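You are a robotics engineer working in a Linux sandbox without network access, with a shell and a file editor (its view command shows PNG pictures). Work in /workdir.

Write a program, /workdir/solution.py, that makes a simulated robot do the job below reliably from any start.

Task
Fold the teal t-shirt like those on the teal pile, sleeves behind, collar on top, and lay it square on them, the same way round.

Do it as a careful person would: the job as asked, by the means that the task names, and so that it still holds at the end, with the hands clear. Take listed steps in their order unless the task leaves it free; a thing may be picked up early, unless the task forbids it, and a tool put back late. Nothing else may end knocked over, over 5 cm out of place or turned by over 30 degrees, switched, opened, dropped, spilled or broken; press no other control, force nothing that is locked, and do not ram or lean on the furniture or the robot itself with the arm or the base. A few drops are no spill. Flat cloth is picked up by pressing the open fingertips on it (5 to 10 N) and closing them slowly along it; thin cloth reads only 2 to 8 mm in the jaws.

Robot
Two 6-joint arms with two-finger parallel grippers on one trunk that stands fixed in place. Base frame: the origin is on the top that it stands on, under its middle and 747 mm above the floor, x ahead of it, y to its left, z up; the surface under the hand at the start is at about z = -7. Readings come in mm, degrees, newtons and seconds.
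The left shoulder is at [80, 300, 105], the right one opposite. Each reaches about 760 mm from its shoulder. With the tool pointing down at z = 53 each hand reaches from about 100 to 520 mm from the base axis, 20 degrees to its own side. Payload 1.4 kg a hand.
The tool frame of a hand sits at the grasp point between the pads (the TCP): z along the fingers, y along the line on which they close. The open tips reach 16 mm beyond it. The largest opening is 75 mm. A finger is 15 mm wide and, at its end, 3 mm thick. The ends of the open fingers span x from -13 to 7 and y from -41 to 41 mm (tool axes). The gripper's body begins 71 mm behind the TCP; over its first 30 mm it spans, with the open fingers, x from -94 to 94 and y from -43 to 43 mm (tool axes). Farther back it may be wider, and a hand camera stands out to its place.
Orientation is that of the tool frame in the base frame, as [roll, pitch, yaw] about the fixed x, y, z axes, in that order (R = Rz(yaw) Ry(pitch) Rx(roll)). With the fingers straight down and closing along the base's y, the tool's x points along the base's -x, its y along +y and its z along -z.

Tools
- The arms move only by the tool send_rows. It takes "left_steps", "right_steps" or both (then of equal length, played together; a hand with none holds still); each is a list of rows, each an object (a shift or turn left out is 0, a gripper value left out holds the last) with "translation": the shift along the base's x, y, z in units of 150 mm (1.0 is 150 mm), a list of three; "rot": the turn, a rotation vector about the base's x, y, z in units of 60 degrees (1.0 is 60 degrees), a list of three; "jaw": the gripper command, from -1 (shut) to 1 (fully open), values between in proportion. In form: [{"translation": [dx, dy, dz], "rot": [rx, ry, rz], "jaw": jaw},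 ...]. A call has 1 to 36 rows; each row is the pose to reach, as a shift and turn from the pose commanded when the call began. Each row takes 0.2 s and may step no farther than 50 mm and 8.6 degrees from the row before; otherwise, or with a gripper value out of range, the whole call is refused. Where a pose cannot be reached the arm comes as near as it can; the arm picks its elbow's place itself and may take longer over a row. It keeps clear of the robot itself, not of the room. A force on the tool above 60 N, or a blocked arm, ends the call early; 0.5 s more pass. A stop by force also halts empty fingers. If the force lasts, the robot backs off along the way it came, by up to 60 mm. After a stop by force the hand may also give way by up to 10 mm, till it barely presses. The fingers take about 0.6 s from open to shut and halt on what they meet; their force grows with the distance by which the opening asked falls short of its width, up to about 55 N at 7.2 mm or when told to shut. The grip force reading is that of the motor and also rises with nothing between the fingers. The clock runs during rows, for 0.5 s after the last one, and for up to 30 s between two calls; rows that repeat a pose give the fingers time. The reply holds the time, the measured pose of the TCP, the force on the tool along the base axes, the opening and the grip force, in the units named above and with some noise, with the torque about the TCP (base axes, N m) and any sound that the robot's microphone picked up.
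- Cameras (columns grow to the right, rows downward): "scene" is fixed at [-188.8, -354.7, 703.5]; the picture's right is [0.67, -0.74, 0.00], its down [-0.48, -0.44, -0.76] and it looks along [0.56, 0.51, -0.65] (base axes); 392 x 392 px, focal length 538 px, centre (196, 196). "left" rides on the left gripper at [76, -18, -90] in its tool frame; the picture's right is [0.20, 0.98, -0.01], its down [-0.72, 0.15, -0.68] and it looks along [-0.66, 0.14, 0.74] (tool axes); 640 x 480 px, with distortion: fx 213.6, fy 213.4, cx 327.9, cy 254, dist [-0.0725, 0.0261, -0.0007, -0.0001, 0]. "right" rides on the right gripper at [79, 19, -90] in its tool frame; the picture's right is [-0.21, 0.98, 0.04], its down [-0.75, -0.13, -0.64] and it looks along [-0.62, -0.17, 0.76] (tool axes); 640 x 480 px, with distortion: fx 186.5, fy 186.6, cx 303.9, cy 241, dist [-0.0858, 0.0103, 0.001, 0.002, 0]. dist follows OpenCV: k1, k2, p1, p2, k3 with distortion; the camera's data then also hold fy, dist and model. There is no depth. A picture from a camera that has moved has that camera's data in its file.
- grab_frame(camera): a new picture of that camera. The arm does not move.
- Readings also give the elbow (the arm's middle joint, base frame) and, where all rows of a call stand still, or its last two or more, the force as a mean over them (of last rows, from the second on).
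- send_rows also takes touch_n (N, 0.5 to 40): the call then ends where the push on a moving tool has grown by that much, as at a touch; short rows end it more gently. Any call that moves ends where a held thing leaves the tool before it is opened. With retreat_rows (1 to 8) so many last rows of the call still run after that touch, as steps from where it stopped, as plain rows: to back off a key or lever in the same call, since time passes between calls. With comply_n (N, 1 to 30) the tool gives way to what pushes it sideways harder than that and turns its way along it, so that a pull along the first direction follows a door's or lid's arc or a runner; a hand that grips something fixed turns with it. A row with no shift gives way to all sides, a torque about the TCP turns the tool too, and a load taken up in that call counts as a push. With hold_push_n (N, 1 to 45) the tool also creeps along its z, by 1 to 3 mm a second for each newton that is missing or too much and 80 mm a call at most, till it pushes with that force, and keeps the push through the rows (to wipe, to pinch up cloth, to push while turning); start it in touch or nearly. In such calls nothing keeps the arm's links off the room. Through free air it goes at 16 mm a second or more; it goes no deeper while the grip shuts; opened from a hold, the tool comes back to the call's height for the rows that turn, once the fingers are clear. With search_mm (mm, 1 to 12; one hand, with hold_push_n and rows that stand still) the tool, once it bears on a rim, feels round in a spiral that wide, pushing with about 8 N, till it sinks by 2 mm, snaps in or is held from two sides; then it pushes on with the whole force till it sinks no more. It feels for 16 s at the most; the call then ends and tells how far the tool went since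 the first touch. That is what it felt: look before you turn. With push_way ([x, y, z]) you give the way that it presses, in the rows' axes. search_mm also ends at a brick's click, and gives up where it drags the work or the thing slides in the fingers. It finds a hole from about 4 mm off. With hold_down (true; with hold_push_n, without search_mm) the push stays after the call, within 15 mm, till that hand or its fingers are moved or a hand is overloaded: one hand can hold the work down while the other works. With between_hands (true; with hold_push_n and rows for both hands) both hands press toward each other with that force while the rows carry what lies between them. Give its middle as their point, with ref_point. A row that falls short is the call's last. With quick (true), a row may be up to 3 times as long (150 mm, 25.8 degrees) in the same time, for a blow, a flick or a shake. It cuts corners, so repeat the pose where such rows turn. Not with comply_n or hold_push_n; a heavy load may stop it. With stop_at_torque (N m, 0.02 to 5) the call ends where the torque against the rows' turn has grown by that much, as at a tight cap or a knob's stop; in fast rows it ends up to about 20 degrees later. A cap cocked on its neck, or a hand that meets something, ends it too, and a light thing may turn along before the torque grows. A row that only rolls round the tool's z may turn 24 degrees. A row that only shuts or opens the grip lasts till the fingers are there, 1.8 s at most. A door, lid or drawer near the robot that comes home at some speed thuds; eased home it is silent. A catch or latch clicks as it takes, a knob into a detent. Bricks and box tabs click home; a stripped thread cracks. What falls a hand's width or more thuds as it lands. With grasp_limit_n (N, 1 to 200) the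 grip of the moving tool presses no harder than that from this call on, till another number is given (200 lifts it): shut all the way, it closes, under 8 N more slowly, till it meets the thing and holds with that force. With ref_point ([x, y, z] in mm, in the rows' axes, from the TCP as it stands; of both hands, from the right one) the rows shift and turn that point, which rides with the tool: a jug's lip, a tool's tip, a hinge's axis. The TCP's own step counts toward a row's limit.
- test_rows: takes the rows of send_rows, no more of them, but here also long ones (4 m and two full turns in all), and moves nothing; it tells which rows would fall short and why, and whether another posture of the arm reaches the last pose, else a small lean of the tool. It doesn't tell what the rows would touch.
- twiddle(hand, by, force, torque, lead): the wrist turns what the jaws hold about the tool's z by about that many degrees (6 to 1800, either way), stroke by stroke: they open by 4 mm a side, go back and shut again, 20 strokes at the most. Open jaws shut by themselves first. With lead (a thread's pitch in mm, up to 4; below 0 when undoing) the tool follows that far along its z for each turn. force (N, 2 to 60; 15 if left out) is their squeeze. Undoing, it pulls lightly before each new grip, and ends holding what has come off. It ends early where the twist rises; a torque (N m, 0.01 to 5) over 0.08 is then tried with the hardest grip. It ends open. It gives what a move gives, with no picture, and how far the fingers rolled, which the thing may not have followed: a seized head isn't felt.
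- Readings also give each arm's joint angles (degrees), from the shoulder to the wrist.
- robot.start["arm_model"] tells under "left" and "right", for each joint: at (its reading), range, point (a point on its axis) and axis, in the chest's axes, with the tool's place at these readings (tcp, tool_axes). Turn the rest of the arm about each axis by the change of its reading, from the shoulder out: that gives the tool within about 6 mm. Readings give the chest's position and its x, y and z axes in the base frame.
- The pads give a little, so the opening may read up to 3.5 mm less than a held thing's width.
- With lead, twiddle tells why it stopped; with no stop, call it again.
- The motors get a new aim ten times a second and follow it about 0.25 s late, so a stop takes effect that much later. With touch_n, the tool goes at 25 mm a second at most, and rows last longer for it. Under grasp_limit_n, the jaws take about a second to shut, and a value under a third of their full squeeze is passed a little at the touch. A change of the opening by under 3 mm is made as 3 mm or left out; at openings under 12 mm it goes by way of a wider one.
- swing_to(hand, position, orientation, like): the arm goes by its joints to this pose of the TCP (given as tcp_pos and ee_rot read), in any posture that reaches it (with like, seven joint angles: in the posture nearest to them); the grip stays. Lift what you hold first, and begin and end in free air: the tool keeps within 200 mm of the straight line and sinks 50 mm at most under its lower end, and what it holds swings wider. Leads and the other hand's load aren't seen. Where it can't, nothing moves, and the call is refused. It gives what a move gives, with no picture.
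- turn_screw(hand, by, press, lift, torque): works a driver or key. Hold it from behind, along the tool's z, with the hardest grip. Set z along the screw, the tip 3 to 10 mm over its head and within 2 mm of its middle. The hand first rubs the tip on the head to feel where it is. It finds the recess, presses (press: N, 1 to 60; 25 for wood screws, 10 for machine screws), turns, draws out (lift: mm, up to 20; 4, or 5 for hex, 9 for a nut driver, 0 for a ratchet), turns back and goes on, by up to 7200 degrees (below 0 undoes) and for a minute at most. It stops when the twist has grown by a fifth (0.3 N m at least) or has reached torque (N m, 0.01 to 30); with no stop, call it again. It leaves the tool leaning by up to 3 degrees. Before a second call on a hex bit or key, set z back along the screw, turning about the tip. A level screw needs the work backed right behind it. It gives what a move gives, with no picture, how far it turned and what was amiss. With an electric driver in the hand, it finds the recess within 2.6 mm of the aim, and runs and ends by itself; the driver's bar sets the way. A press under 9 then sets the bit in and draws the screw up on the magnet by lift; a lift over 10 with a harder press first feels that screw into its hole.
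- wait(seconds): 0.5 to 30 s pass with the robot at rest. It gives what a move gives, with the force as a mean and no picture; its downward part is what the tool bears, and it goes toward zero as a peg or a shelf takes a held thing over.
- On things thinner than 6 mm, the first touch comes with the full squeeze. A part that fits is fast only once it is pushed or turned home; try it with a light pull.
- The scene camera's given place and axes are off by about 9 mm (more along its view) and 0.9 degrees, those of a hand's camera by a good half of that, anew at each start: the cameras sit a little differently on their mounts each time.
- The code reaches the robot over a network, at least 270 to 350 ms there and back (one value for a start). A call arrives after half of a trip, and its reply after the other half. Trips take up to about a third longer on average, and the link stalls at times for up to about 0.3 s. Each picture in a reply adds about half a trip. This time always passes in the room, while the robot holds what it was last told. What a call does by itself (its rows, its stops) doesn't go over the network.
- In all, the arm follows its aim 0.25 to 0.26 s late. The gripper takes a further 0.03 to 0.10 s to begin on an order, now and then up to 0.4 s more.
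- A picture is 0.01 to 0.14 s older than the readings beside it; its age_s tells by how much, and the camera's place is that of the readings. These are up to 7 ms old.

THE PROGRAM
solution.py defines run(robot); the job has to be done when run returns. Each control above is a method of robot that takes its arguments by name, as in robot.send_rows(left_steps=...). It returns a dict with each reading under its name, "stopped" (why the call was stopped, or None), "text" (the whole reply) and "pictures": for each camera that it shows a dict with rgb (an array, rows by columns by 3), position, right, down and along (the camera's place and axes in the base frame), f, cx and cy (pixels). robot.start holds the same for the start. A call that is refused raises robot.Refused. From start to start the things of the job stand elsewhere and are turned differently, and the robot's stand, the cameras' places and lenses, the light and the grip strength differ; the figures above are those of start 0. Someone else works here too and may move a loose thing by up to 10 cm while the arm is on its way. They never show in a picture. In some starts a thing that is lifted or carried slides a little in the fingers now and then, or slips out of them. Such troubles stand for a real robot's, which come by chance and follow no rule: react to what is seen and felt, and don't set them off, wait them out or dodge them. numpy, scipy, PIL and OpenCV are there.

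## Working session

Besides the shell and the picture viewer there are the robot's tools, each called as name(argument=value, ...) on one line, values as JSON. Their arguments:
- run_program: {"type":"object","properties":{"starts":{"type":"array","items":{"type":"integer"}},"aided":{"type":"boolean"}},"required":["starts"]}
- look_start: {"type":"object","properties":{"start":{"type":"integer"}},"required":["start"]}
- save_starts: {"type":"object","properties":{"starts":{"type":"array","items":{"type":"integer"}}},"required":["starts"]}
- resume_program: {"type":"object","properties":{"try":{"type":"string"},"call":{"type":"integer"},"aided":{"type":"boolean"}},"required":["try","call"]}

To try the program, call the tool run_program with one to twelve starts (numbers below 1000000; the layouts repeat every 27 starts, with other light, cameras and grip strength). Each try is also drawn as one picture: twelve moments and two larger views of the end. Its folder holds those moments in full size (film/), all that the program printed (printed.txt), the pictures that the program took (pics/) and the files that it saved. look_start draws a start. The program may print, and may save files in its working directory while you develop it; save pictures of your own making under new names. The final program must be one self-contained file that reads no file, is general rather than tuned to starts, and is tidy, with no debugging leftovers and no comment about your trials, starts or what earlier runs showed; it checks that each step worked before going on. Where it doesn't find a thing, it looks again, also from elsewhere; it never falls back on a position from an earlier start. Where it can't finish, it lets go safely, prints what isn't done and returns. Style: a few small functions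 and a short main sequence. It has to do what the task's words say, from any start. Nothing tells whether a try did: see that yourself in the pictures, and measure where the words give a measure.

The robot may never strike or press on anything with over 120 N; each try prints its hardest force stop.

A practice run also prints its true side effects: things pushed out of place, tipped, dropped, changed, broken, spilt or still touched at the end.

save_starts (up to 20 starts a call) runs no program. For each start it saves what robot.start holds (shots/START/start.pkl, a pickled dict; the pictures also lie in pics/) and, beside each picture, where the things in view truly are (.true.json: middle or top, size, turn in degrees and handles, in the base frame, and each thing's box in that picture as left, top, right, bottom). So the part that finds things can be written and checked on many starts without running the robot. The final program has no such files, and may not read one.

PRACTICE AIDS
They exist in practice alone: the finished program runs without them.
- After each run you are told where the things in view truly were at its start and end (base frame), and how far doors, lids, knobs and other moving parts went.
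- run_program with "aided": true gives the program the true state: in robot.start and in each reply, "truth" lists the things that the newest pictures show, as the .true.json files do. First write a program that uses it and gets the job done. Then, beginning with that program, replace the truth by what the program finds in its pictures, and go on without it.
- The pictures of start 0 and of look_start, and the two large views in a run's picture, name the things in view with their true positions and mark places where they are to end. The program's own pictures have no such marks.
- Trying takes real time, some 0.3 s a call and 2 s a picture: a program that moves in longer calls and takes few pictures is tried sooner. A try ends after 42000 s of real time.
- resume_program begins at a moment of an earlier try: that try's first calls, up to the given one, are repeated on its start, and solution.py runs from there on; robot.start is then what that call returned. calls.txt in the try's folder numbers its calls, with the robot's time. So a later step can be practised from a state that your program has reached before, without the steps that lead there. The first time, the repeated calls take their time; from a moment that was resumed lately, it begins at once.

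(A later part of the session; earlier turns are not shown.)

View /workdir/dev/m.png

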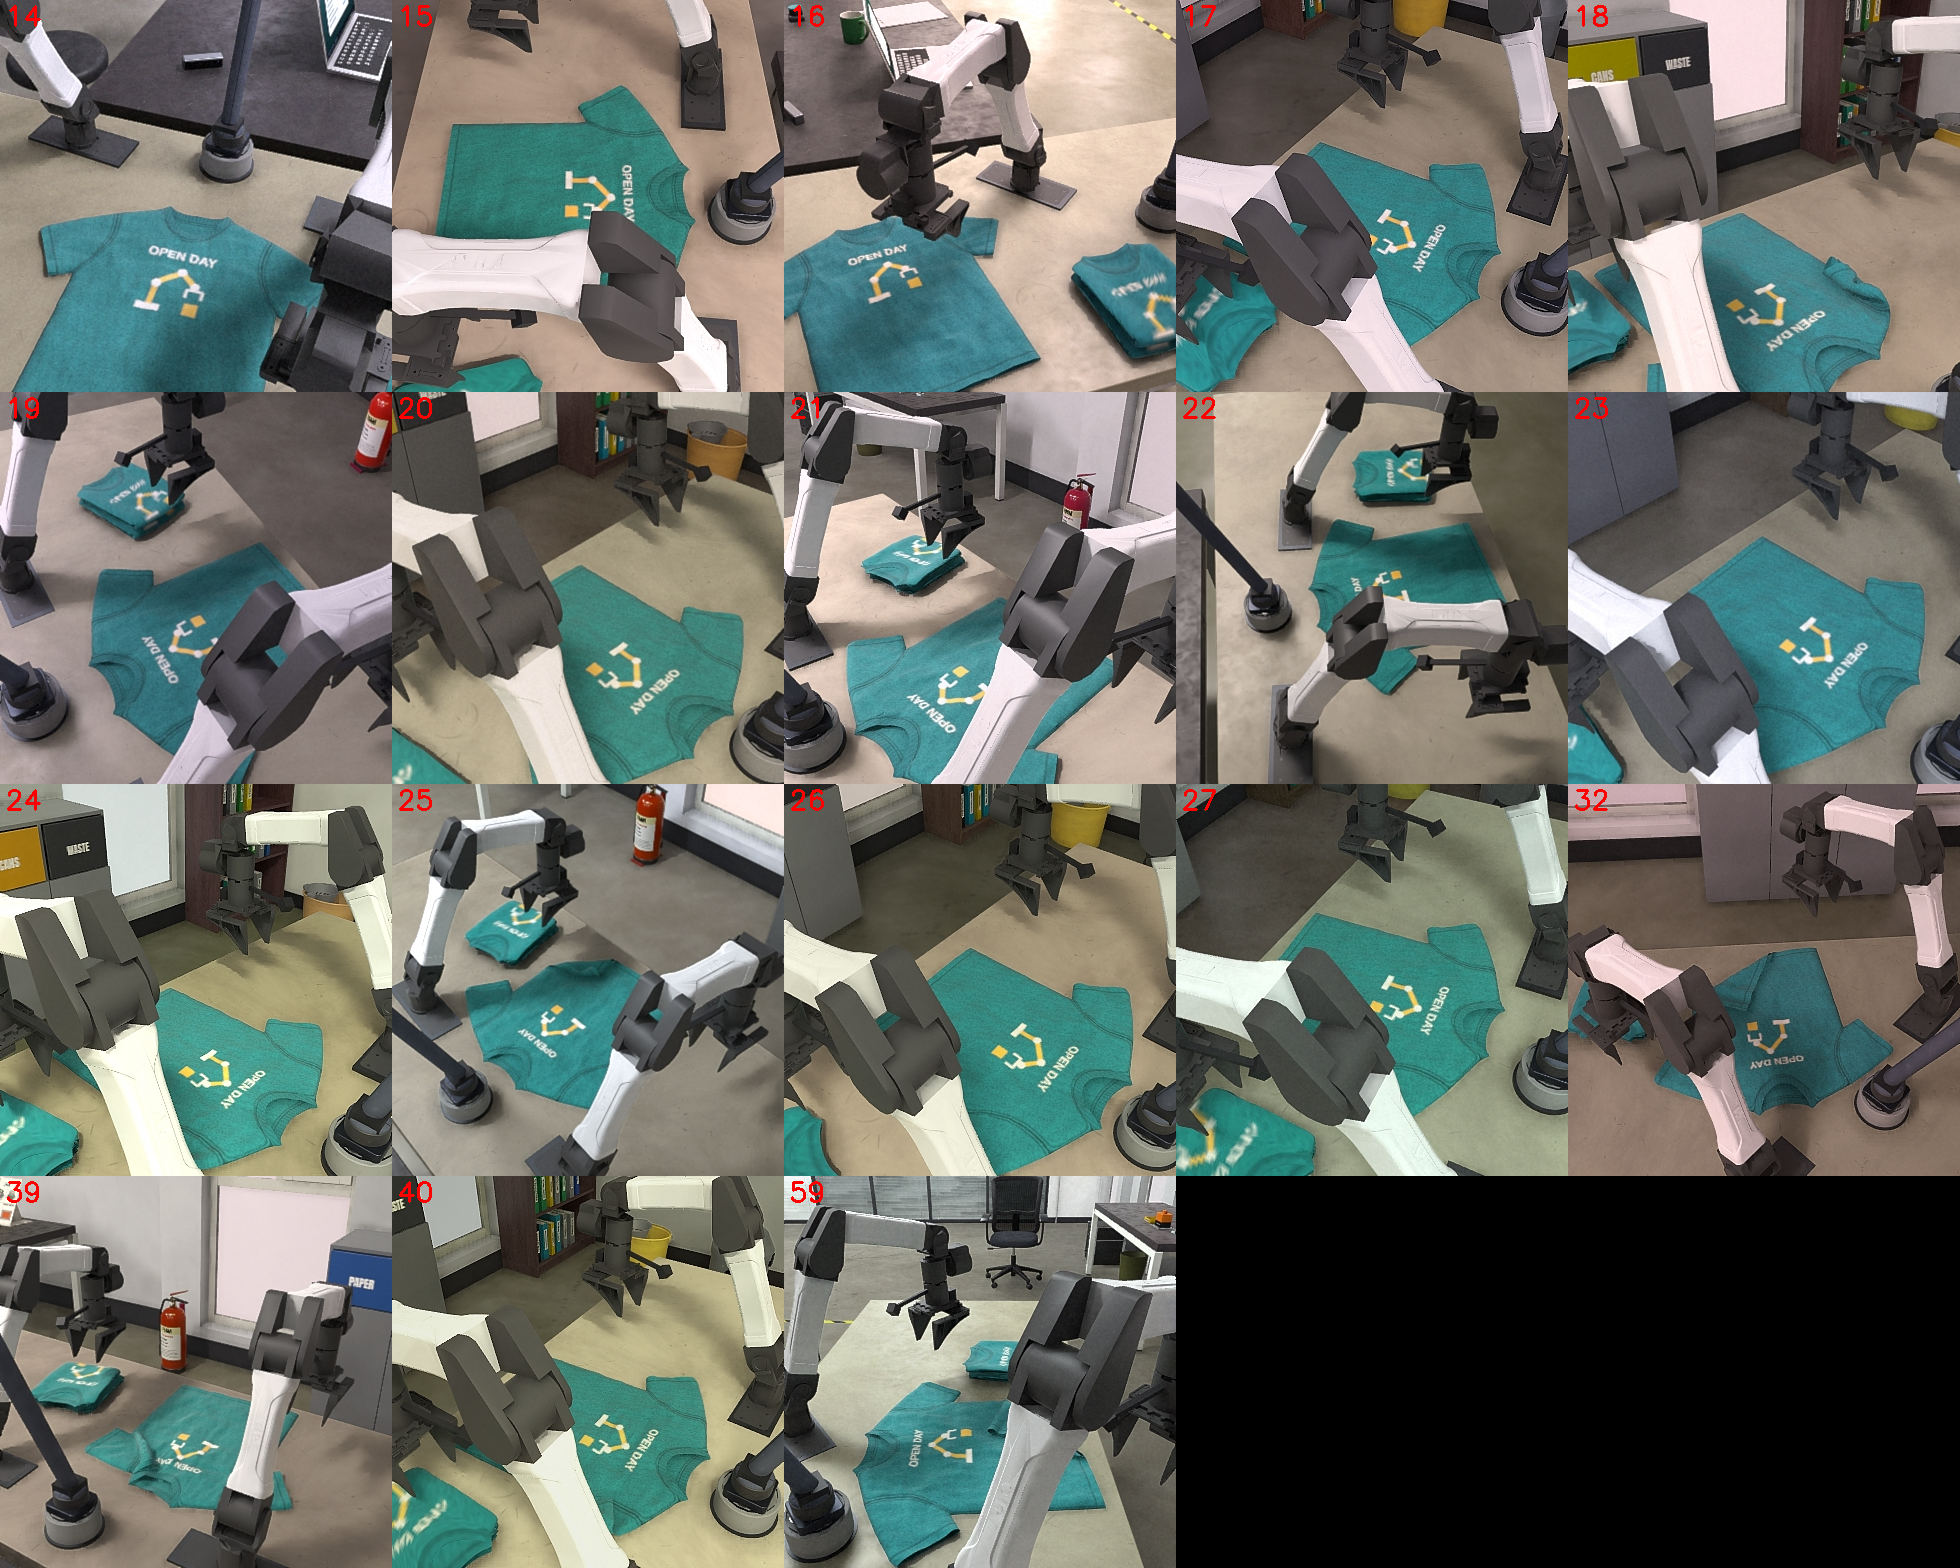

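```bash
cd /workdir
cat > solution.py <<'E'
import time, pickle
import numpy as np
from scipy.spatial.transform import Rotation as Rot

def show(tag, r):
    print(tag, round(time.time()-T0,1), r['clock'], r['stopped'], list(r['pictures']))
    for h in ('left','right'):
        print('   ',h, r[h+'_tcp_pos'], r[h+'_ee_rot'], r[h+'_contact_force'], r[h+'_finger_gap'], r[h+'_grasp_force'])

def rows(d, n, rot=(0,0,0), jaw=None):
    out=[]
    for i in range(1,n+1):
        row={'translation':list(np.array(d)*i/n/150), 'rot':list(np.array(rot)*i/n/60)}
        if jaw is not None: row['jaw']=jaw[0]+(jaw[1]-jaw[0])*i/n
        out.append(row)
    return out

def run(robot):
    global T0
    T0=time.time()
    print([a for a in dir(robot) if not a.startswith('_')])
    print(robot.start.get('truth'))
    r=robot.send_rows(left_steps=rows((100,-210,-60),10), right_steps=rows((105,95,-68),10)); show('over',r)
    print(r['text'])
    r=robot.send_rows(left_steps=rows((0,0,-70),14), touch_n=5); show('touchL',r)
    print(r['text'])
    r=robot.send_rows(right_steps=rows((0,0,-70),14), touch_n=5); show('touchR',r)
    r=robot.send_rows(left_steps=rows((0,0,0),10,jaw=(1,-1)), right_steps=rows((0,0,0),10,jaw=(1,-1)), hold_push_n=7); show('pinch',r)
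    print(r['text'])
    r=robot.grab_frame(camera='left'); print(r.keys(), round(time.time()-T0,1))
    r=robot.send_rows(left_steps=rows((-50,0,100),6), right_steps=rows((-50,0,100),6)); show('lift',r)
    for c in ('left','right','scene'): r=robot.grab_frame(camera=c)
    print(r.get('truth'))
    r=robot.send_rows(left_steps=rows((-100,0,200),10,(0,-45,0)), right_steps=rows((-100,0,200),10,(0,-45,0))); show('lift',r)
    for c in ('left','right','scene'): r=robot.grab_frame(camera=c)
    print(r.get('truth'))
E
```

```text
(no output)
```

run_program(starts=[0], aided=true)

```text
start 0: the program ran to its end; ended at 16 s after 13 calls; force stops 0; side effects: none; picture: runs/004_start0/film.png
truly, at the start (base frame, mm): teal t-shirt middle [320.0, -64.0, -5.0], its own corners (two of the hem, then the upper outer ends) [[555.0, -226.0, -6.0], [548.0, 107.0, -5.0], [201.0, 186.0, -5.0], [210.0, -318.0, -5.0]], the middle of its top edge [117.0, -68.0, -6.0], 100% lying open; folded teal t-shirt middle [379.0, 332.0, 22.0]; folded teal t-shirt middle [385.0, 326.0, 2.0]
truly, at the end (base frame, mm): teal t-shirt middle [320.0, -64.0, -5.0], its own corners (two of the hem, then the upper outer ends) [[555.0, -226.0, -6.0], [548.0, 107.0, -5.0], [201.0, 186.0, -5.0], [210.0, -318.0, -5.0]], the middle of its top edge [117.0, -68.0, -6.0], 100% lying open; folded teal t-shirt middle [379.0, 332.0, 22.0]; folded teal t-shirt middle [385.0, 326.0, 2.0]
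ft_finger_gap: 0.0
left_grasp_force: 42.0
left_joint angles: [19.1, 55.1, 0.0, 38.4, 86.5, 88.9, 19.1]
left_elbow: [282.7, 223.0, 256.2]
right_tcp_pos: [479.9, -222.2, 67.4]
right_ee_rot: [179.0, -1.0, 179.9]
right_contact_force: [0.1, -0.8, -0.8]
right_mean force: [-0.24, -0.19, -0.27]
right_ft_torque: [-0.03, 0.02, 0.01]
right_finger_gap: 0.0
right_grasp_force: 42.5
right_joint angles: [9.1, 50.6, 0.0, 45.3, 84.9, 88.9, 9.2]
right_elbow: [281.0, -263.9, 271.9]
left joints allow a turn about the tool's z of: [140.0, -100.0]
right joints allow a turn about the tool's z of: [110.0, -130.0]
chest position: [0.0, -0.1, 105.0]
chest axes: [[1.0, 0.0, 0.0], [0.0, 1.0, 0.0], [0.0, 0.0, 1.0]]
dict_keys(['stopped', 'text', 'taken', 'truth', 'pictures']) 7.7
lift 8.9 10.1 None []
    left [464.5, 139.6, 79.6] [-178.7, 0.3, 179.9] [11.2, -4.0, 3.4] 0.0 42.1
    right [470.0, -223.2, 92.4] [179.0, -0.2, 180.0] [10.7, 1.2, 3.4] 0.0 42.3
[{'name': 'teal t-shirt', 'centre': [320.0, -64.0, -5.0], 'corners': [[548.0, 107.0, -5.0], [201.0, 186.0, -5.0], [210.0, -318.0, -5.0], [555.0, -226.0, -6.0]], 'top_z': 1.0, 'own_corners': [[555.0, -226.0, -6.0], [548.0, 107.0, -5.0], [201.0, 186.0, -5.0], [210.0, -318.0, -5.0]], 'lies_open': 1.0, 'neck': [117.0, -68.0, -6.0]}, {'name': 'folded teal t-shirt', 'centre': [385.0, 326.0, 2.0], 'corners': [[309.0, 429.0, 9.0], [286.0, 245.0, 10.0], [489.0, 244.0, 6.0], [506.0, 382.0, 5.0]], 'top_z': 12.0}, {'name': 'folded teal t-shirt', 'centre': [379.0, 332.0, 22.0], 'corners': [[498.0, 394.0, 24.0], [298.0, 432.0, 27.0], [283.0, 247.0, 29.0], [487.0, 255.0, 25.0]], 'top_z': 33.0}]
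lift 13.9 14.5 None []
    left [357.7, 137.1, 285.7] [-178.6, 44.0, 178.9] [3.3, -1.4, 5.0] 0.0 41.9
    right [363.3, -220.7, 302.5] [178.7, 43.6, -179.2] [2.4, -0.6, 5.0] 0.0 42.5
[{'name': 'teal t-shirt', 'centre': [320.0, -64.0, -5.0], 'corners': [[548.0, 107.0, -5.0], [201.0, 186.0, -5.0], [210.0, -318.0, -5.0], [555.0, -226.0, -6.0]], 'top_z': 1.0, 'own_corners': [[555.0, -226.0, -6.0], [548.0, 107.0, -5.0], [201.0, 186.0, -5.0], [210.0, -318.0, -5.0]], 'lies_open': 1.0, 'neck': [117.0, -68.0, -6.0]}, {'name': 'folded teal t-shirt', 'centre': [379.0, 332.0, 22.0], 'corners': [[498.0, 394.0, 24.0], [298.0, 432.0, 27.0], [283.0, 247.0, 29.0], [487.0, 255.0, 25.0]], 'top_z': 33.0}, {'name': 'folded teal t-shirt', 'centre': [385.0, 326.0, 2.0], 'corners': [[309.0, 429.0, 9.0], [286.0, 245.0, 10.0], [489.0, 244.0, 6.0], [506.0, 382.0, 5.0]], 'top_z': 12.0}]
```

```bash
cd /workdir; ls -R runs/004_start0; head -c 6000 runs/004_start0/printed.txt; cat runs/004_start0/calls.txt | cut -c1-300
```

```text
runs/004_start0:
calls.txt
film
film.png
pics
printed.txt
solution.py

runs/004_start0/film:
00_0s.png
01_0s.png
02_5s.png
03_5s.png
04_10s.png
05_10s.png
06_12s.png
07_12s.png
08_16s.png
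09_16s.png
10_16s.png
11_16s.png

runs/004_start0/pics:
000_left.json
000_left.png
000_right.json
000_right.png
000_scene.json
000_scene.png
006_left.json
006_left.png
008_left.json
008_left.png
010_right.json
010_right.png
011_scene.json
011_scene.png
013_left.json
013_left.png
014_right.json
014_right.png
015_scene.json
015_scene.png
['Refused', 'start']
[{'name': 'teal t-shirt', 'centre': [320.0, -64.0, -5.0], 'corners': [[548.0, 107.0, -5.0], [201.0, 186.0, -5.0], [210.0, -318.0, -5.0], [555.0, -226.0, -6.0]], 'top_z': 1.0, 'own_corners': [[555.0, -226.0, -6.0], [548.0, 107.0, -5.0], [201.0, 186.0, -5.0], [210.0, -318.0, -5.0]], 'lies_open': 1.0, 'neck': [117.0, -68.0, -6.0]}, {'name': 'folded teal t-shirt', 'centre': [379.0, 332.0, 22.0], 'corners': [[498.0, 394.0, 24.0], [298.0, 432.0, 27.0], [283.0, 247.0, 29.0], [487.0, 255.0, 25.0]], 'top_z': 33.0}, {'name': 'folded teal t-shirt', 'centre': [385.0, 326.0, 2.0], 'corners': [[309.0, 429.0, 9.0], [286.0, 245.0, 10.0], [489.0, 244.0, 6.0], [506.0, 382.0, 5.0]], 'top_z': 12.0}]
over 1.9 2.3 None []
    left [475.5, 136.7, 68.4] [-178.6, 0.8, 179.5] [-13.1, 5.2, -3.9] 75.0 0.0
    right [483.6, -220.8, 71.2] [178.9, -0.1, -179.8] [-11.1, -2.7, -3.6] 75.0 0.0
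clock: 2.3
left_tcp_pos: [475.5, 136.7, 68.4]
left_ee_rot: [-178.6, 0.8, 179.5]
left_contact_force: [-13.1, 5.2, -3.9]
left_ft_torque: [-0.1, -0.19, -0.07]
left_finger_gap: 75.0
left_grasp_force: 0.0
left_joint angles: [19.2, 54.9, 0.0, 37.0, 87.0, 88.9, 18.7]
left_elbow: [283.0, 222.0, 257.0]
left hand out of reach, approached as far as the arm can: row 8 (row 8: joint 4 at its end (1 is at the shoulder); short by 13.0 mm and 0.0 degrees)
right_tcp_pos: [483.6, -220.8, 71.2]
right_ee_rot: [178.9, -0.1, -179.8]
right_contact_force: [-11.1, -2.7, -3.6]
right_ft_torque: [0.03, -0.03, 0.06]
right_finger_gap: 75.0
right_grasp_force: 0.0
right_joint angles: [9.3, 50.8, 0.0, 43.9, 85.2, 88.9, 9.1]
right_elbow: [282.0, -264.1, 272.2]
left joints allow a turn about the tool's z of: [140.0, -100.0]
right joints allow a turn about the tool's z of: [110.0, -130.0]
chest position: [0.0, -0.1, 105.0]
chest axes: [[1.0, 0.0, 0.0], [0.0, 1.0, 0.0], [0.0, 0.0, 1.0]]
touchL 2.9 3.7 stopped in row 3 (left hand): the force on the tool changed by as much as was asked; the commanded pose now lies on the row's line, as far along as the tool got []
    left [473.1, 137.2, 64.7] [-178.9, 0.0, 179.9] [-7.4, 3.5, -3.4] 75.0 0.2
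    right [481.6, -221.5, 72.1] [179.0, -0.5, -180.0] [-1.1, 0.4, -0.2] 75.0 0.1
clock: 3.7
left_tcp_pos: [473.1, 137.2, 64.7]
left_ee_rot: [-178.9, 0.0, 179.9]
left_contact_force: [-7.4, 3.5, -3.4]
left_ft_torque: [0.02, 0.0, 0.01]
left_finger_gap: 75.0
left_grasp_force: 0.2
left_joint angles: [19.2, 54.9, 0.0, 37.9, 86.9, 88.9, 19.1]
left_elbow: [283.0, 222.0, 257.0]
right_tcp_pos: [481.6, -221.5, 72.1]
right_ee_rot: [179.0, -0.5, -180.0]
right_contact_force: [-1.1, 0.4, -0.2]
right_ft_torque: [0.0, 0.0, 0.0]
right_finger_gap: 75.0
right_grasp_force: 0.1
right_joint angles: [9.2, 50.7, 0.0, 43.9, 85.7, 88.9, 9.2]
right_elbow: [281.0, -263.9, 271.9]
left joints allow a turn about the tool's z of: [140.0, -100.0]
chest position: [0.0, -0.1, 105.0]
chest axes: [[1.0, 0.0, 0.0], [0.0, 1.0, 0.0], [0.0, 0.0, 1.0]]
stopped in row 3 (left hand): the force on the tool changed by as much as was asked; the commanded pose now lies on the row's line, as far along as the tool got
touchR 4.0 5.1 stopped in row 3 (right hand): the force on the tool changed by as much as was asked; the commanded pose now lies on the row's line, as far along as the tool got []
    left [473.4, 137.4, 64.6] [-178.8, 0.0, 179.9] [1.1, -0.7, 0.8] 75.0 0.0
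    right [479.8, -222.2, 67.5] [179.1, -1.0, 179.9] [-6.3, -1.6, -2.4] 75.0 0.1
pinch 6.7 8.2 None []
    left [473.1, 137.7, 61.3] [-178.9, -0.3, -180.0] [8.1, -2.7, 2.9] 0.0 42.0
    right [479.9, -222.2, 67.4] [179.0, -1.0, 179.9] [0.1, -0.8, -0.8] 0.0 42.5
clock: 8.2
left_tcp_pos: [473.1, 137.7, 61.3]
left_ee_rot: [-178.9, -0.3, -180.0]
left_contact_force: [8.1, -2.7, 2.9]
left_mean force: [2.64, -1.02, 0.97]
left_ft_torque: [0.01, 0.05, 0.0]
left_finger_gap: 0.0
left_grasp_force: 42.0
left_joint angles: [19.1, 55.1, 0.0, 38.4, 86.5, 88.9, 19.1]
left_elbow: [282.7, 223.0, 256.2]
right_tcp_pos: [479.9, -222.2, 67.4]
right_ee_rot: [179.0, -1.0, 179.9]
right_contact_force: [0.1, -0.8, -0.8]
right_mean force: [-0.24, -0.19, -0.27]
right_ft_torque: [-0.03, 0.02, 0.01]
right_finger_gap: 0.0
right_grasp_force: 42.5
right_joint angles: [9.1, 50.6, 0.0, 45.3, 84.9, 88.9, 9.2]
right_elbow: [281.0, -263.9, 271.9]
left joints allow a turn about the tool's z of: [140.0, -100.0]
right joints allow a turn about the tool's z of: [110.0, -130.0]
chest position: [0.0, -0.1, 105.0]
chest axes: [[1.0, 0.0, 0.0], [0.0, 1.0, 0.0], [0.0, 0.0, 1.0]]
dict_keys(['stopped', 'text', 'taken', 'truth', 'pictures']) 7.7
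lift 8.9 10.1 None []
    left [464.5, 139.6, 79.6] [-178.7, 0.3, 179.9] [11.2, -4.0, 3.4] 0.0 42.1
    right [470.0, -223.2, 92.4] [179.0, -0.2, 180.0] [10.7, 1.2, 3.4] 0.0 42.3
[{'name': 'teal t-shirt', 'centre': [320.0, -64.0, -5.0], 'corners': [[548.0, 107.0, -5.0], [201.0, 186.0, -5.0], [210.0, -318.0, -5.0], [555.0, -226.0, -6.0]], 'top_z': 1.0, 'own_corners': [[555.0, -226.0, -6.0], [548.0, 107.0, -5.0], [201.0, 186.0, -5.0], [210.0, -318.0, -5.0]], 'lies_open': 1.0, 'neck': [117.0, -68.0, -6.0]}, {'name': 'folded teal t-shirt', 'centre': [385.0, 326.0, 2.0], 'corners': [[309.0, 429.0, 9.0], [286.0, 245.0, 10.0], [489.0, 244.0, 6.0], [506.0, 382.0, 5.0]], 'top_z': 12.0}, {'name': 'folded teal t-shirt', 'centre': [379.0, 332.0, 22.0], 'corners': [[498.0, 394.0, 24.0], [298.0, 432.0, 27.0], [283.0, 247.0, 29.0], [487.0, 255.0, 25.0]], 'top_z': 33.0}]
lift 13.9 14.5 None []
    left [357.7, 137.1, 285.7] [-178.6, 44.0, 178.9] [3.3, -1.4, 5.0] 0.0 41.9
    right [363.3, -220.7, 302.5] [178.7, 43.6, -179.2] [2.4, -0.6, 5.0] 0.0 42.5
[{'name': 'teal t-shirt', 'centre': [320.0, -64.0, -5.0], 'corners': [[548.0, 107.0, -5.0], [201.0, 186.0, -5.0], [210.0, -318.0, -5.0], [555.0, -226.0, -6.0]], 'top_z': 1.0, 'own_corners': [[555.0, -226.0, -6.0], [548.0, 107.0, -5.0], [201.0, 186.0, -5.0], [210.0, -318.0, -5.0]], 'lies_open': 1.0, 'neck': [117.0, -68.0, -6.0]}, {'name': 'folded teal t-shirt', 'centre': [379.0,1 2.3 s send_rows
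2 3.7 s send_rows
3 5.1 s send_rows
4 8.2 s send_rows
5 8.6 s grab_frame
6 10.1 s send_rows
7 10.4 s grab_frame
8 10.9 s grab_frame
9 11.5 s grab_frame
10 14.5 s send_rows
11 14.9 s grab_frame
12 15.4 s grab_frame
13 16.0 s grab_frame
```

View /workdir/runs/004_start0/film.png

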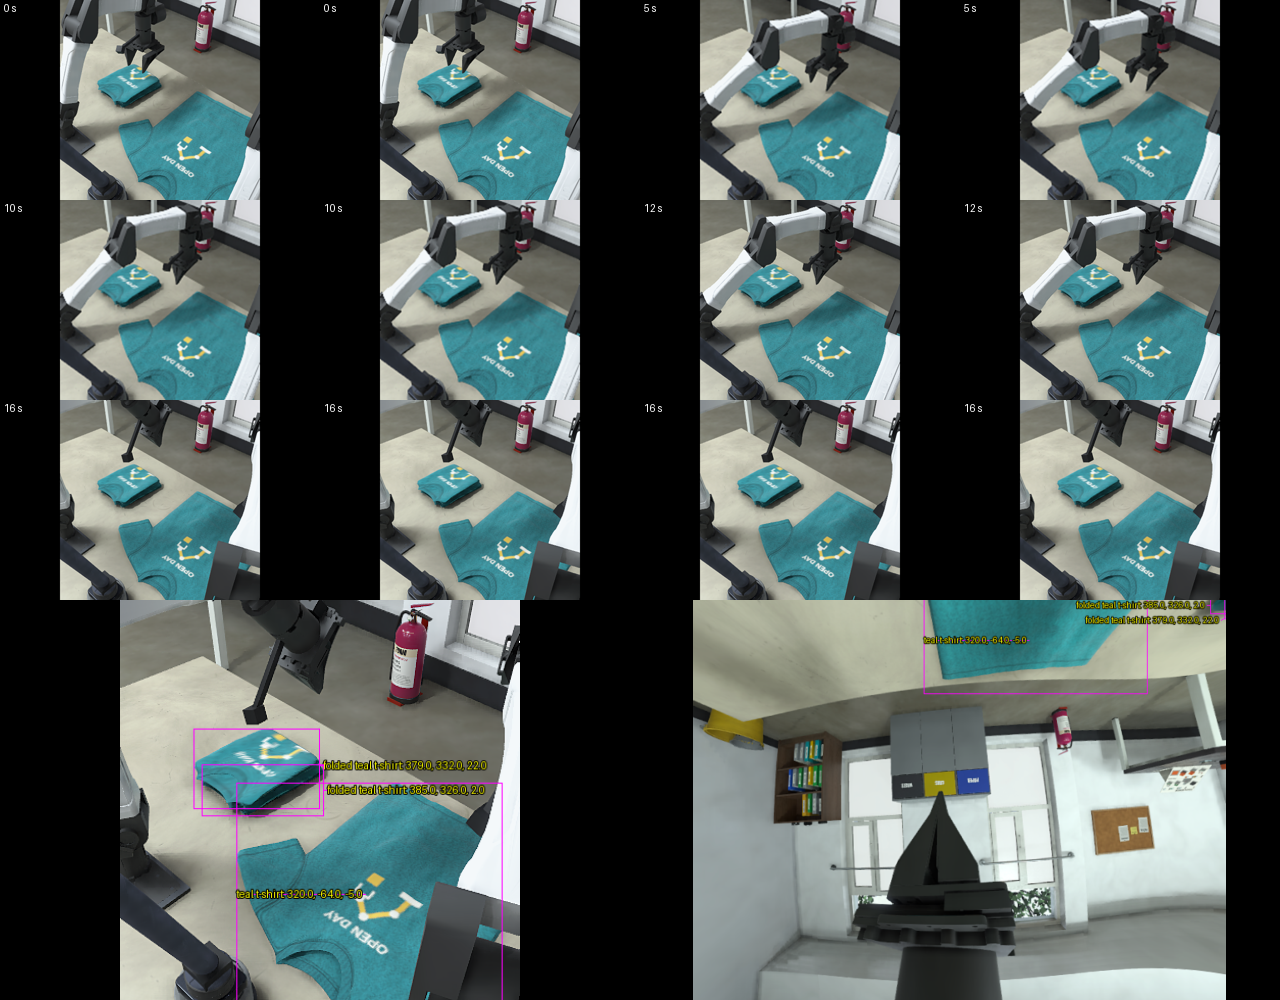

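```bash
cd /workdir; cat > dev/kin.py <<'E'
import numpy as np
from scipy.spatial.transform import Rotation as Rot
SIDE = {'left': 1, 'right': -1}
UPPER, FORE, CRANK, PALM = 264.0, 252.2, 13.76, 73.9
TCP_OFF = np.array([44.0, 0.0, 166.3])
LIMITS = np.array([[-148, 173], [-88, 118], [2, 175], [-88, 88], [2, 178], [-118, 118]], float)

def fk(hand, q):
    s = -SIDE[hand]
    q1, q2, q4, q5, q6, q7 = q
    Rz = Rot.from_euler('z', s * q1, degrees=True).as_matrix()
    d = lambda a: np.array([np.sin(np.radians(a)), 0, np.cos(np.radians(a))])
    phi = q2 + q4 + q5
    p = np.array([20, 0, 105.]) + UPPER * d(q2) + FORE * d(q2 + q4 - CRANK) + PALM * d(phi)
    R = Rz @ Rot.from_euler('YXZ', [phi, s * (q6 - 90), s * q7], degrees=True).as_matrix()
    return np.array([60, 300 * SIDE[hand], 0]) + Rz @ p + R @ TCP_OFF, R

def ik(hand, p, R):
    s = -SIDE[hand]
    w = np.asarray(p, float) - R @ TCP_OFF - [60, 300 * SIDE[hand], 105]
    th = np.arctan2(w[1], w[0])
    c, n = np.cos(th), np.sin(th)
    M = np.array([[c, n, 0], [-n, c, 0], [0, 0, 1]]) @ R
    phi = np.arctan2(M[0, 2], M[2, 2]) % (2 * np.pi)
    b = -np.arcsin(np.clip(M[1, 2], -1, 1))
    roll = np.arctan2(M[1, 0], M[1, 1])
    r = np.hypot(w[0], w[1]) - 20 - PALM * np.sin(phi)
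    z = w[2] - PALM * np.cos(phi)
    k = (r * r + z * z - UPPER ** 2 - FORE ** 2) / (2 * UPPER * FORE)
    if abs(k) > 1:
        return None
    e = np.arccos(k)
    q2 = np.arctan2(r, z) - np.arctan2(FORE * np.sin(e), UPPER + FORE * np.cos(e))
    q = np.degrees([s * th, q2, e, phi - q2 - e, s * b, s * roll])
    return q + [0, 0, CRANK, -CRANK, 90, 0]
E
cat > dev/t1.py <<'E'
import sys; sys.path.insert(0,'dev')
from kin import *
import pickle
np.set_printoptions(precision=1,suppress=True)
for h,q,p in [('left',[19.2,54.9,37,87,88.9,18.7],[475.5,136.7,68.4]),('right',[9.3,50.8,43.9,85.2,88.9,9.1],[483.6,-220.8,71.2]),('left',[.68,25.19,76.71,78.93,89.28,1.09],[396.8,293.2,112.5])]:
    P,R=fk(h,q); print(P-p,Rot.from_matrix(R).as_euler('xyz',degrees=True),ik(h,P,R))
for i in [0,1,2,3,5,16]:
    s=pickle.load(open(f'shots/{i}/start.pkl','rb')); print(s['left_tcp_pos'],s['right_tcp_pos'],s['chest position'],s['pictures']['scene']['position'],s['pictures']['scene']['f'])
# reach table
for t in [-30,-15,0,10,20,30,45,60,75,90]:
    R=Rot.from_euler('y',180-t,degrees=True).as_matrix()
    o=f'tilt {t:3d}: '
    for z in [8,50,100,150,200,250,300,400,500]:
        rs=[r for r in range(0,800,5) if (q:=ik('left',[60+r,300,z],R)) is not None and np.all(q>LIMITS[:,0]+2) and np.all(q<LIMITS[:,1]-2) and q[2]>25]
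        o+=f'z{z}:{rs[0]}-{rs[-1]} ' if rs else ''
    print(o)
E
python3 dev/t1.py
cat > dev/t2.py <<'E'
import pickle,json,numpy as np,cv2
def proj(p,X):
    R=np.array([p['right'],p['down'],p['along']]); c=(np.asarray(X,float)-p['position'])@R.T
    x,y=c[...,0]/c[...,2],c[...,1]/c[...,2]
    r2=x*x+y*y
    ok=(c[...,2]>0)&(r2<7)
    if 'dist' in p:
        k1,k2,p1,p2,k3=p['dist']; f=1+k1*r2+k2*r2*r2+k3*r2**3
        x,y=x*f+2*p1*x*y+p2*(r2+2*x*x),y*f+p1*(r2+2*y*y)+2*p2*x*y
    return np.stack([np.where(ok,x*p['f']+p['cx'],-1),y*p.get('fy',p['f'])+p['cy']],-1)
rows=[]
for i in [0,1,2,3]:
    s=pickle.load(open(f'shots/{i}/start.pkl','rb'))
    th=[t for c in ['scene','left'] for t in json.load(open(f'shots/{i}/pics/000_{c}.true.json'))['things']]
    z=th[0]['centre'][2]
    X,Y=np.meshgrid(np.arange(700,0,-2.),np.arange(600,-500,-2.),indexing='ij')
    ims=[]
    for c in ['left','scene','right']:
        p=s['pictures'][c]; uv=proj(p,np.stack([X,Y,X*0+z],-1)).astype(np.float32)
        im=cv2.remap(p['rgb'][:,:,::-1],uv[...,0],uv[...,1],1)
        for t in th[:1]:
            for q in t['corners']+[t['neck']]: cv2.circle(im,(int((600-q[1])/2),int((700-q[0])/2)),3,(0,0,255),-1)
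        ims.append(im)
    rows.append(np.hstack(ims))
cv2.imwrite('dev/m.png',np.vstack(rows))
E
python3 dev/t2.py
```

```text
[-0.2  0.4 -0.4] [-178.6    0.7  179.5] [19.2 54.9 37.  87.  88.9 18.7]
[-0.3  0.4  0.3] [ 178.9   -0.1 -179.8] [ 9.3 50.8 43.9 85.2 88.9  9.1]
[ 0.1 -0.1  0.1] [-179.3   -0.8 -179.6] [ 0.7 25.2 76.7 78.9 89.3  1.1]
[396.8, 293.2, 112.5] [397.7, -292.6, 121.2] [0.0, -0.1, 105.0] [-188.8 -354.7  703.5] 538.5
[398.1, 292.1, 110.5] [396.6, -294.0, 124.9] [-0.0, 0.1, 104.9] [-157.8 -438.1  699.3] 538.5
[397.7, 292.4, 112.6] [397.8, -293.4, 121.2] [0.1, 0.1, 105.0] [-96.9 556.3 589.5] 501.8
[396.9, 292.8, 112.3] [397.0, -293.4, 120.7] [-0.0, 0.0, 104.9] [ 208.5 -474.4  773.7] 469.0
[397.1, 293.3, 112.7] [397.8, -293.9, 120.6] [-0.0, -0.0, 104.9] [808.  314.  746.3] 538.5
[397.0, 292.9, 112.4] [398.4, -292.4, 120.7] [0.1, 0.2, 104.8] [968.7 163.4 711.4] 538.5
tilt -30: z8:0-290 z50:0-245 
tilt -15: z8:0-385 z50:0-350 z100:55-275 
tilt   0: z8:0-465 z50:5-445 z100:45-405 z150:125-325 
tilt  10: z8:0-510 z50:15-495 z100:45-470 z150:90-420 z200:185-325 
tilt  20: z8:20-550 z50:25-535 z100:45-515 z150:75-485 z200:125-435 z250:240-320 
tilt  30: z8:65-595 z50:50-580 z100:50-560 z150:60-535 z200:90-495 z250:145-450 z300:285-305 
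tilt  45: z8:135-660 z50:115-650 z100:90-630 z150:90-605 z200:90-575 z250:90-535 z300:125-485 
tilt  60: z8:280-715 z50:185-705 z100:160-695 z150:125-675 z200:125-650 z250:125-620 z300:125-575 z400:145-445 
tilt  75: z8:335-750 z50:325-750 z100:220-740 z150:195-730 z200:155-710 z250:150-685 z300:150-655 z400:150-560 z500:175-355 
tilt  90: z8:525-770 z50:470-770 z100:350-770 z150:290-765 z200:220-750 z250:185-735 z300:170-710 z400:170-645 z500:170-525 
```

View /workdir/dev/m.png

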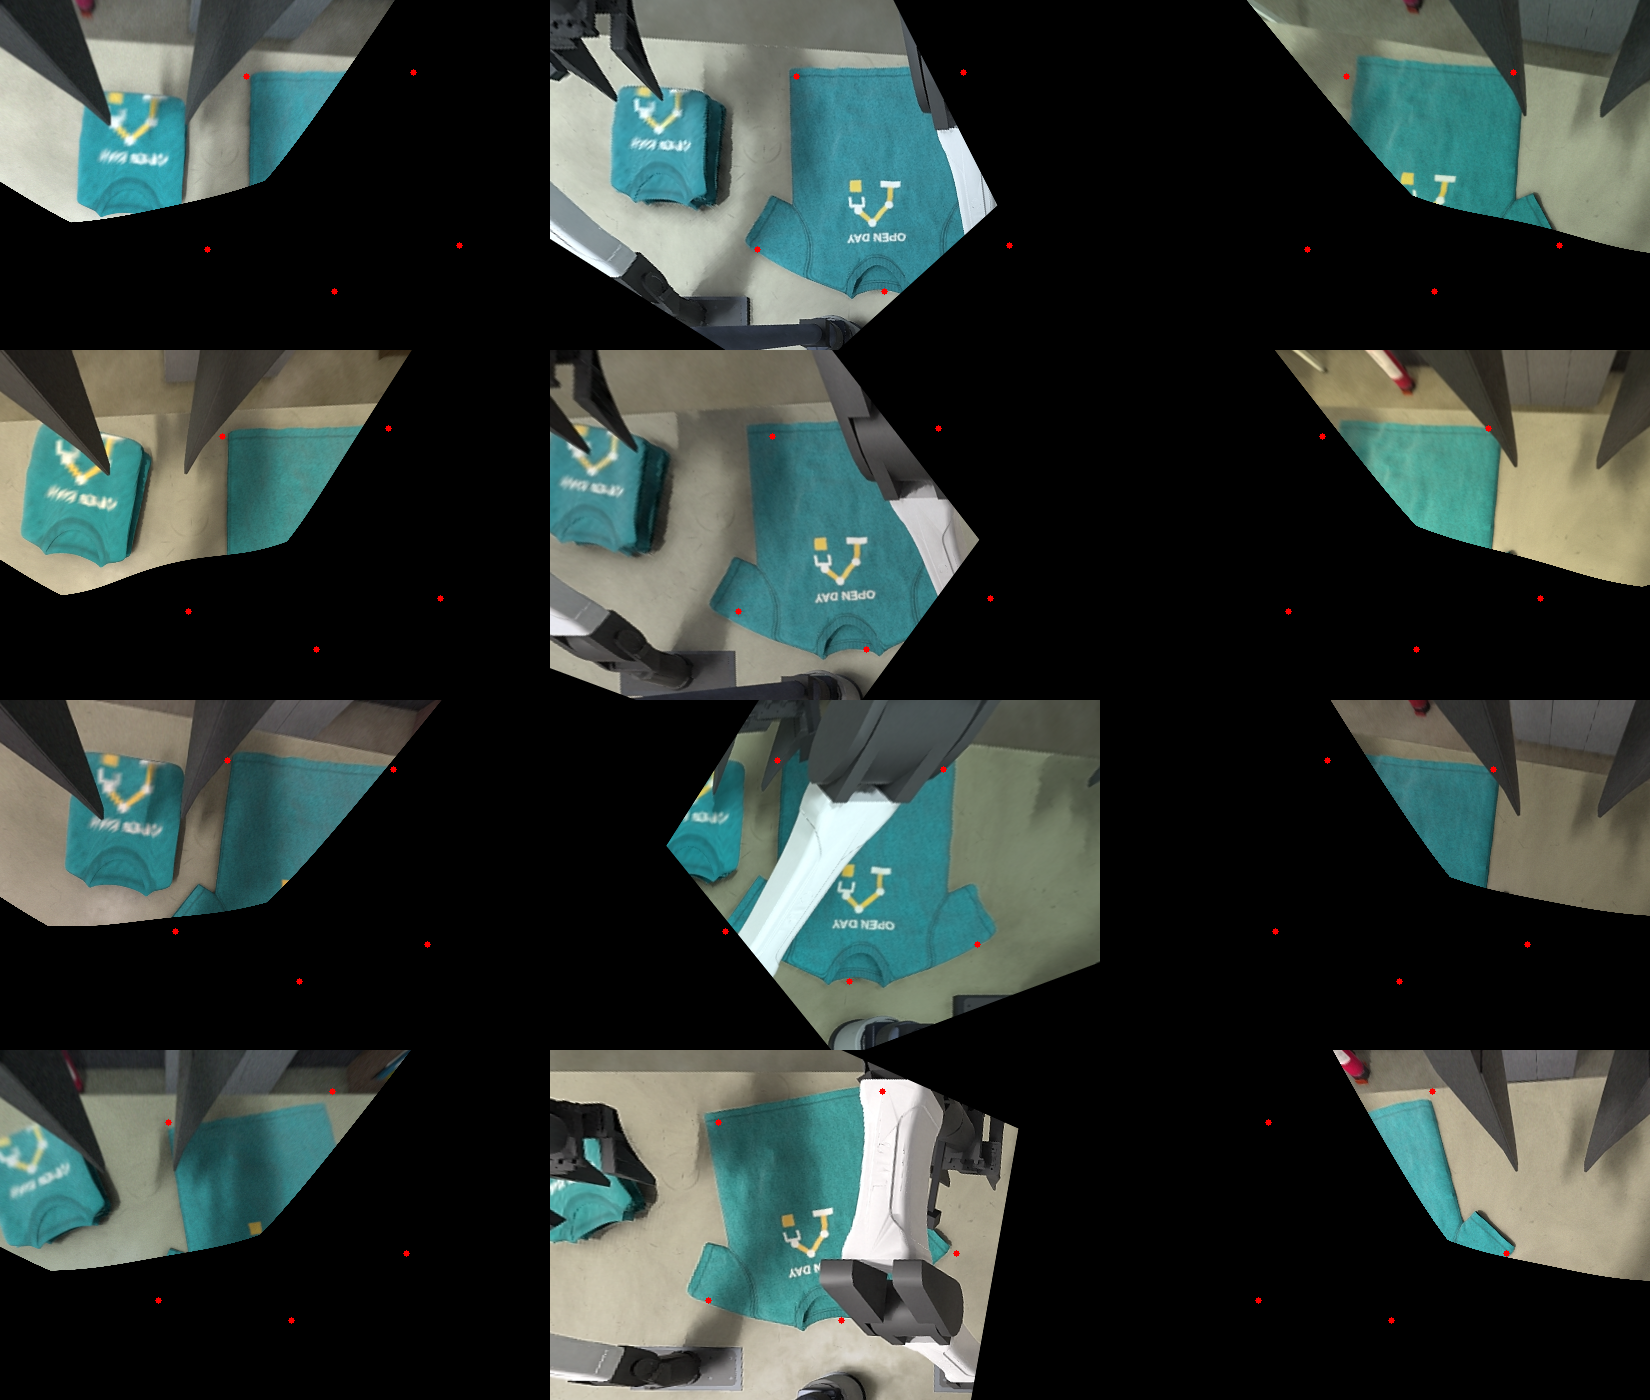

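```bash
cd /workdir; cat > dev/mot.py <<'E'
import time, pickle
np.set_printoptions(precision=1,suppress=True,linewidth=200)
HANDS=('left','right')
T0=time.time()
def pose(yaw, tilt):
    return Rot.from_euler('ZY', [yaw, 180 - tilt], degrees=True).as_matrix()
def azim(h,p):
    return np.degrees(np.arctan2(p[1]-300*SIDE[h],p[0]-60))
class Bot:
    def __init__(s, robot):
        s.robot=robot; s.r=robot.start
        s.cmd={h:(np.array(s.r[h+'_tcp_pos'],float),Rot.from_euler('xyz',s.r[h+'_ee_rot'],degrees=True).as_matrix()) for h in HANDS}
        s.jaw={h:1.0 if s.r[h+'_finger_gap']>60 else -1 for h in HANDS}
    def pos(s,h): return np.array(s.r[h+'_tcp_pos'],float)
    def show(s,tag,hands=HANDS):
        r=s.r
        print(tag,'real',round(time.time()-T0),'sim',r['clock'],r['stopped'] or '', *[l for l in r['text'].split('\n') if 'reach' in l or 'sound' in l or 'short' in l])
        for h in hands: print('    ',h,'cmd',s.cmd[h][0],'err',s.pos(h)-s.cmd[h][0],'F',r[h+'_contact_force'],'gap',r[h+'_finger_gap'],r[h+'_grasp_force'])
    def swing(s,h,p,R):
        s.r=s.robot.swing_to(hand=h,position=[float(v) for v in p],orientation=[float(v) for v in Rot.from_matrix(R).as_euler('xyz',degrees=True)])
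        s.cmd[h]=(np.array(p,float),R)
    def play(s,paths,**kw):
        n=len(next(iter(paths.values())))
        for a in range(0,n,36):
            args={}
            for h,path in paths.items():
                p0,R0=s.cmd[h]
                args[h+'_steps']=[{'translation':((p-p0)/150).tolist(),'rot':(Rot.from_matrix(R@R0.T).as_rotvec(degrees=True)/60).tolist(),'jaw':float(j)} for p,R,j in path[a:a+36]]
                p,R,j=path[a:a+36][-1]; s.cmd[h]=(p,R); s.jaw[h]=j
            s.r=s.robot.send_rows(**args,**kw)
    def move(s,goals,step=25,rows=1,hold=0,**kw):
        """goals: hand -> list of (p,R,jaw) waypoints (None keeps)"""
        paths={h:[] for h in goals}
        cur={h:(*s.cmd[h],s.jaw[h]) for h in goals}
        for k in range(len(next(iter(goals.values())))):
            nxt={h:tuple(c if g is None else np.array(g,float) for c,g in zip(cur[h],goals[h][k])) for h in goals}
            rv={h:Rot.from_matrix(nxt[h][1]@cur[h][1].T).as_rotvec() for h in goals}
            n=int(np.ceil(max(max(np.linalg.norm(nxt[h][0]-cur[h][0])/step,np.degrees(np.linalg.norm(rv[h]))/8,rows) for h in goals)))
            for h in goals:
                for i in range(1,n+1):
                    t=i/n
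                    paths[h].append((cur[h][0]*(1-t)+nxt[h][0]*t,Rot.from_rotvec(rv[h]*t).as_matrix()@cur[h][1],cur[h][2]*(1-t)+nxt[h][2]*t))
            cur=nxt
        for h in goals:
            paths[h]+=paths[h][-1:]*hold
            for p,R,j in paths[h]:
                q=ik(h,p,R)
                if q is None or np.any(q<LIMITS[:,0]) or np.any(q>LIMITS[:,1]): print('UNREACH',h,p,q); break
        s.play(paths,**kw)
    def pics(s,*cams):
        for c in cams or ('left','right','scene'): r=s.robot.grab_frame(camera=c)
        for t in r.get('truth',[]):
            if t['name']=='teal t-shirt': print('    truth',t)
E
cat > dev/e.py <<'E'
def run(robot):
    b=Bot(robot)
    print(robot.test_rows(left_steps=[{'translation':[0,0,1]}],right_steps=[{'translation':[0,0,1]}]))
    P={'left':np.array([520,75,0.]),'right':np.array([525,-195,0.])}
    R={h:pose(azim(h,P[h]),20) for h in HANDS}
    b.move({h:[(P[h]+[0,0,100],R[h],None)] for h in HANDS},hold=2); b.show('over')
    for h in HANDS: b.swing(h,P[h]+[0,0,80],R[h])
    b.show('swung')
    for z in [40,25,20,15,10,5,0,-5,-10]:
        b.move({h:[(P[h]+[0,0,z],None,None)] for h in HANDS},step=10,hold=2); b.show('down')
    b.pics('left','right')
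    b.move({h:[(None,None,-1)] for h in HANDS},rows=10,hold=2); b.show('pinch')
    b.pics('left','right')
    b.move({h:[(P[h]+[-30,0,100],None,None)] for h in HANDS},step=20); b.show('lift')
    b.pics()
    b.move({h:[(P[h]+[-150,0,300],pose(azim(h,P[h]),50),None),(P[h]+[-150,0,490],pose(azim(h,P[h]),80),None)] for h in HANDS},step=30); b.show('lift')
    b.pics()
E
cat > dev/mk.sh <<'E'
#!/bin/bash
cd /workdir/dev; cat "$@" > ../solution.py
E
chmod +x dev/mk.sh; dev/mk.sh kin.py mot.py e.py
```

```text
(no output)
```

run_program(starts=[0], aided=true)

```text
start 0: the program ran to its end; ended at 46 s after 26 calls; force stops 0; side effects: od tee is still touched; picture: runs/005_start0/film.png
truly, at the start (base frame, mm): teal t-shirt middle [320.0, -64.0, -5.0], its own corners (two of the hem, then the upper outer ends) [[555.0, -226.0, -6.0], [548.0, 107.0, -5.0], [201.0, 186.0, -5.0], [210.0, -318.0, -5.0]], the middle of its top edge [117.0, -68.0, -6.0], 100% lying open; folded teal t-shirt middle [379.0, 332.0, 22.0]; folded teal t-shirt middle [385.0, 326.0, 2.0]
truly, at the end (base frame, mm): teal t-shirt middle [376.0, -49.0, 275.0], its own corners (two of the hem, then the upper outer ends) [[407.0, -172.0, 487.0], [396.0, 69.0, 476.0], [337.0, 115.0, 141.0], [412.0, -202.0, 141.0]], the middle of its top edge [394.0, -38.0, 69.0], 19% lying open
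   0.] err [ 1.  -2.4 13.2] F [9.1, -3.3, 7.8] gap 75.0 0.1
     right cmd [ 525. -195.    0.] err [ 3.4 -0.6 14.8] F [0.5, -0.7, 2.7] gap 75.0 0.2
down real 93 sim 18.5 
     left cmd [520.  75.  -5.] err [ 2.4 -3.2 17.6] F [7.1, -3.5, 7.3] gap 75.0 0.1
     right cmd [ 525. -195.   -5.] err [ 4.4 -0.6 15.3] F [1.7, -0.1, 4.3] gap 75.0 0.1
down real 106 sim 20.0 
     left cmd [520.  75. -10.] err [ 4.6 -5.  22.5] F [7.2, -3.4, 9.2] gap 75.0 0.1
     right cmd [ 525. -195.  -10.] err [ 6.6  0.3 20. ] F [0.9, 0.5, 5.3] gap 75.0 0.1
    truth {'name': 'teal t-shirt', 'centre': [326.0, -64.0, -5.0], 'corners': [[559.0, 99.0, -4.0], [213.0, 188.0, -4.0], [212.0, -316.0, -4.0], [558.0, -228.0, -6.0]], 'top_z': 1.0, 'own_corners': [[558.0, -228.0, -6.0], [559.0, 99.0, -4.0], [213.0, 188.0, -4.0], [212.0, -316.0, -4.0]], 'lies_open': 1.0, 'neck': [123.0, -63.0, -6.0]}
pinch real 233 sim 35.6 
     left cmd [520.  75. -10.] err [  9.6 -14.8  23.7] F [4.8, -3.1, 6.4] gap 3.9 38.9
     right cmd [ 525. -195.  -10.] err [ 7.8  3.8 19. ] F [-2.6, 0.7, 3.3] gap 2.1 26.6
    truth {'name': 'teal t-shirt', 'centre': [346.0, -53.0, -5.0], 'corners': [[245.0, 208.0, -4.0], [129.0, -105.0, -5.0], [539.0, -213.0, -6.0], [561.0, 50.0, 3.0]], 'top_z': 16.0, 'own_corners': [[554.0, -206.0, 5.0], [546.0, 68.0, -6.0], [235.0, 200.0, -4.0], [234.0, -303.0, -4.0]], 'lies_open': 1.0, 'neck': [146.0, -51.0, -6.0]}
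lift real 265 sim 38.7 
     left cmd [490.  75. 100.] err [  2.4 -10.1 -16.7] F [-1.3, -0.6, -3.6] gap 3.6 39.0
     right cmd [ 495. -195.  100.] err [  4.    3.8 -16.7] F [-0.5, 1.3, -2.9] gap 2.1 26.7
    truth {'name': 'teal t-shirt', 'centre': [340.0, -52.0, 5.0], 'corners': [[245.0, 208.0, -4.0], [129.0, 3.0, -5.0], [244.0, -310.0, -4.0], [531.0, -183.0, 55.0]], 'top_z': 83.0, 'own_corners': [[524.0, -188.0, 63.0], [506.0, 72.0, 58.0], [235.0, 201.0, -5.0], [234.0, -303.0, -4.0]], 'lies_open': 0.94, 'neck': [146.0, -51.0, -6.0]}
lift real 305 sim 44.3 
     left cmd [370.  75. 490.] err [-4.2 -4.  -7.6] F [-1.5, 4.1, -8.4] gap 3.6 38.5
     right cmd [ 375. -195.  490.] err [-2.6  6.  -8.7] F [-0.6, -1.0, -7.9] gap 2.1 26.9
    truth {'name': 'teal t-shirt', 'centre': [376.0, -48.0, 275.0], 'corners': [[359.0, 122.0, 153.0], [291.0, 93.0, 139.0], [334.0, -207.0, 129.0], [416.0, -211.0, 155.0]], 'top_z': 504.0, 'own_corners': [[407.0, -172.0, 487.0], [396.0, 69.0, 476.0], [349.0, 117.0, 140.0], [406.0, -210.0, 141.0]], 'lies_open': 0.2, 'neck': [394.0, -37.0, 69.0]}
```

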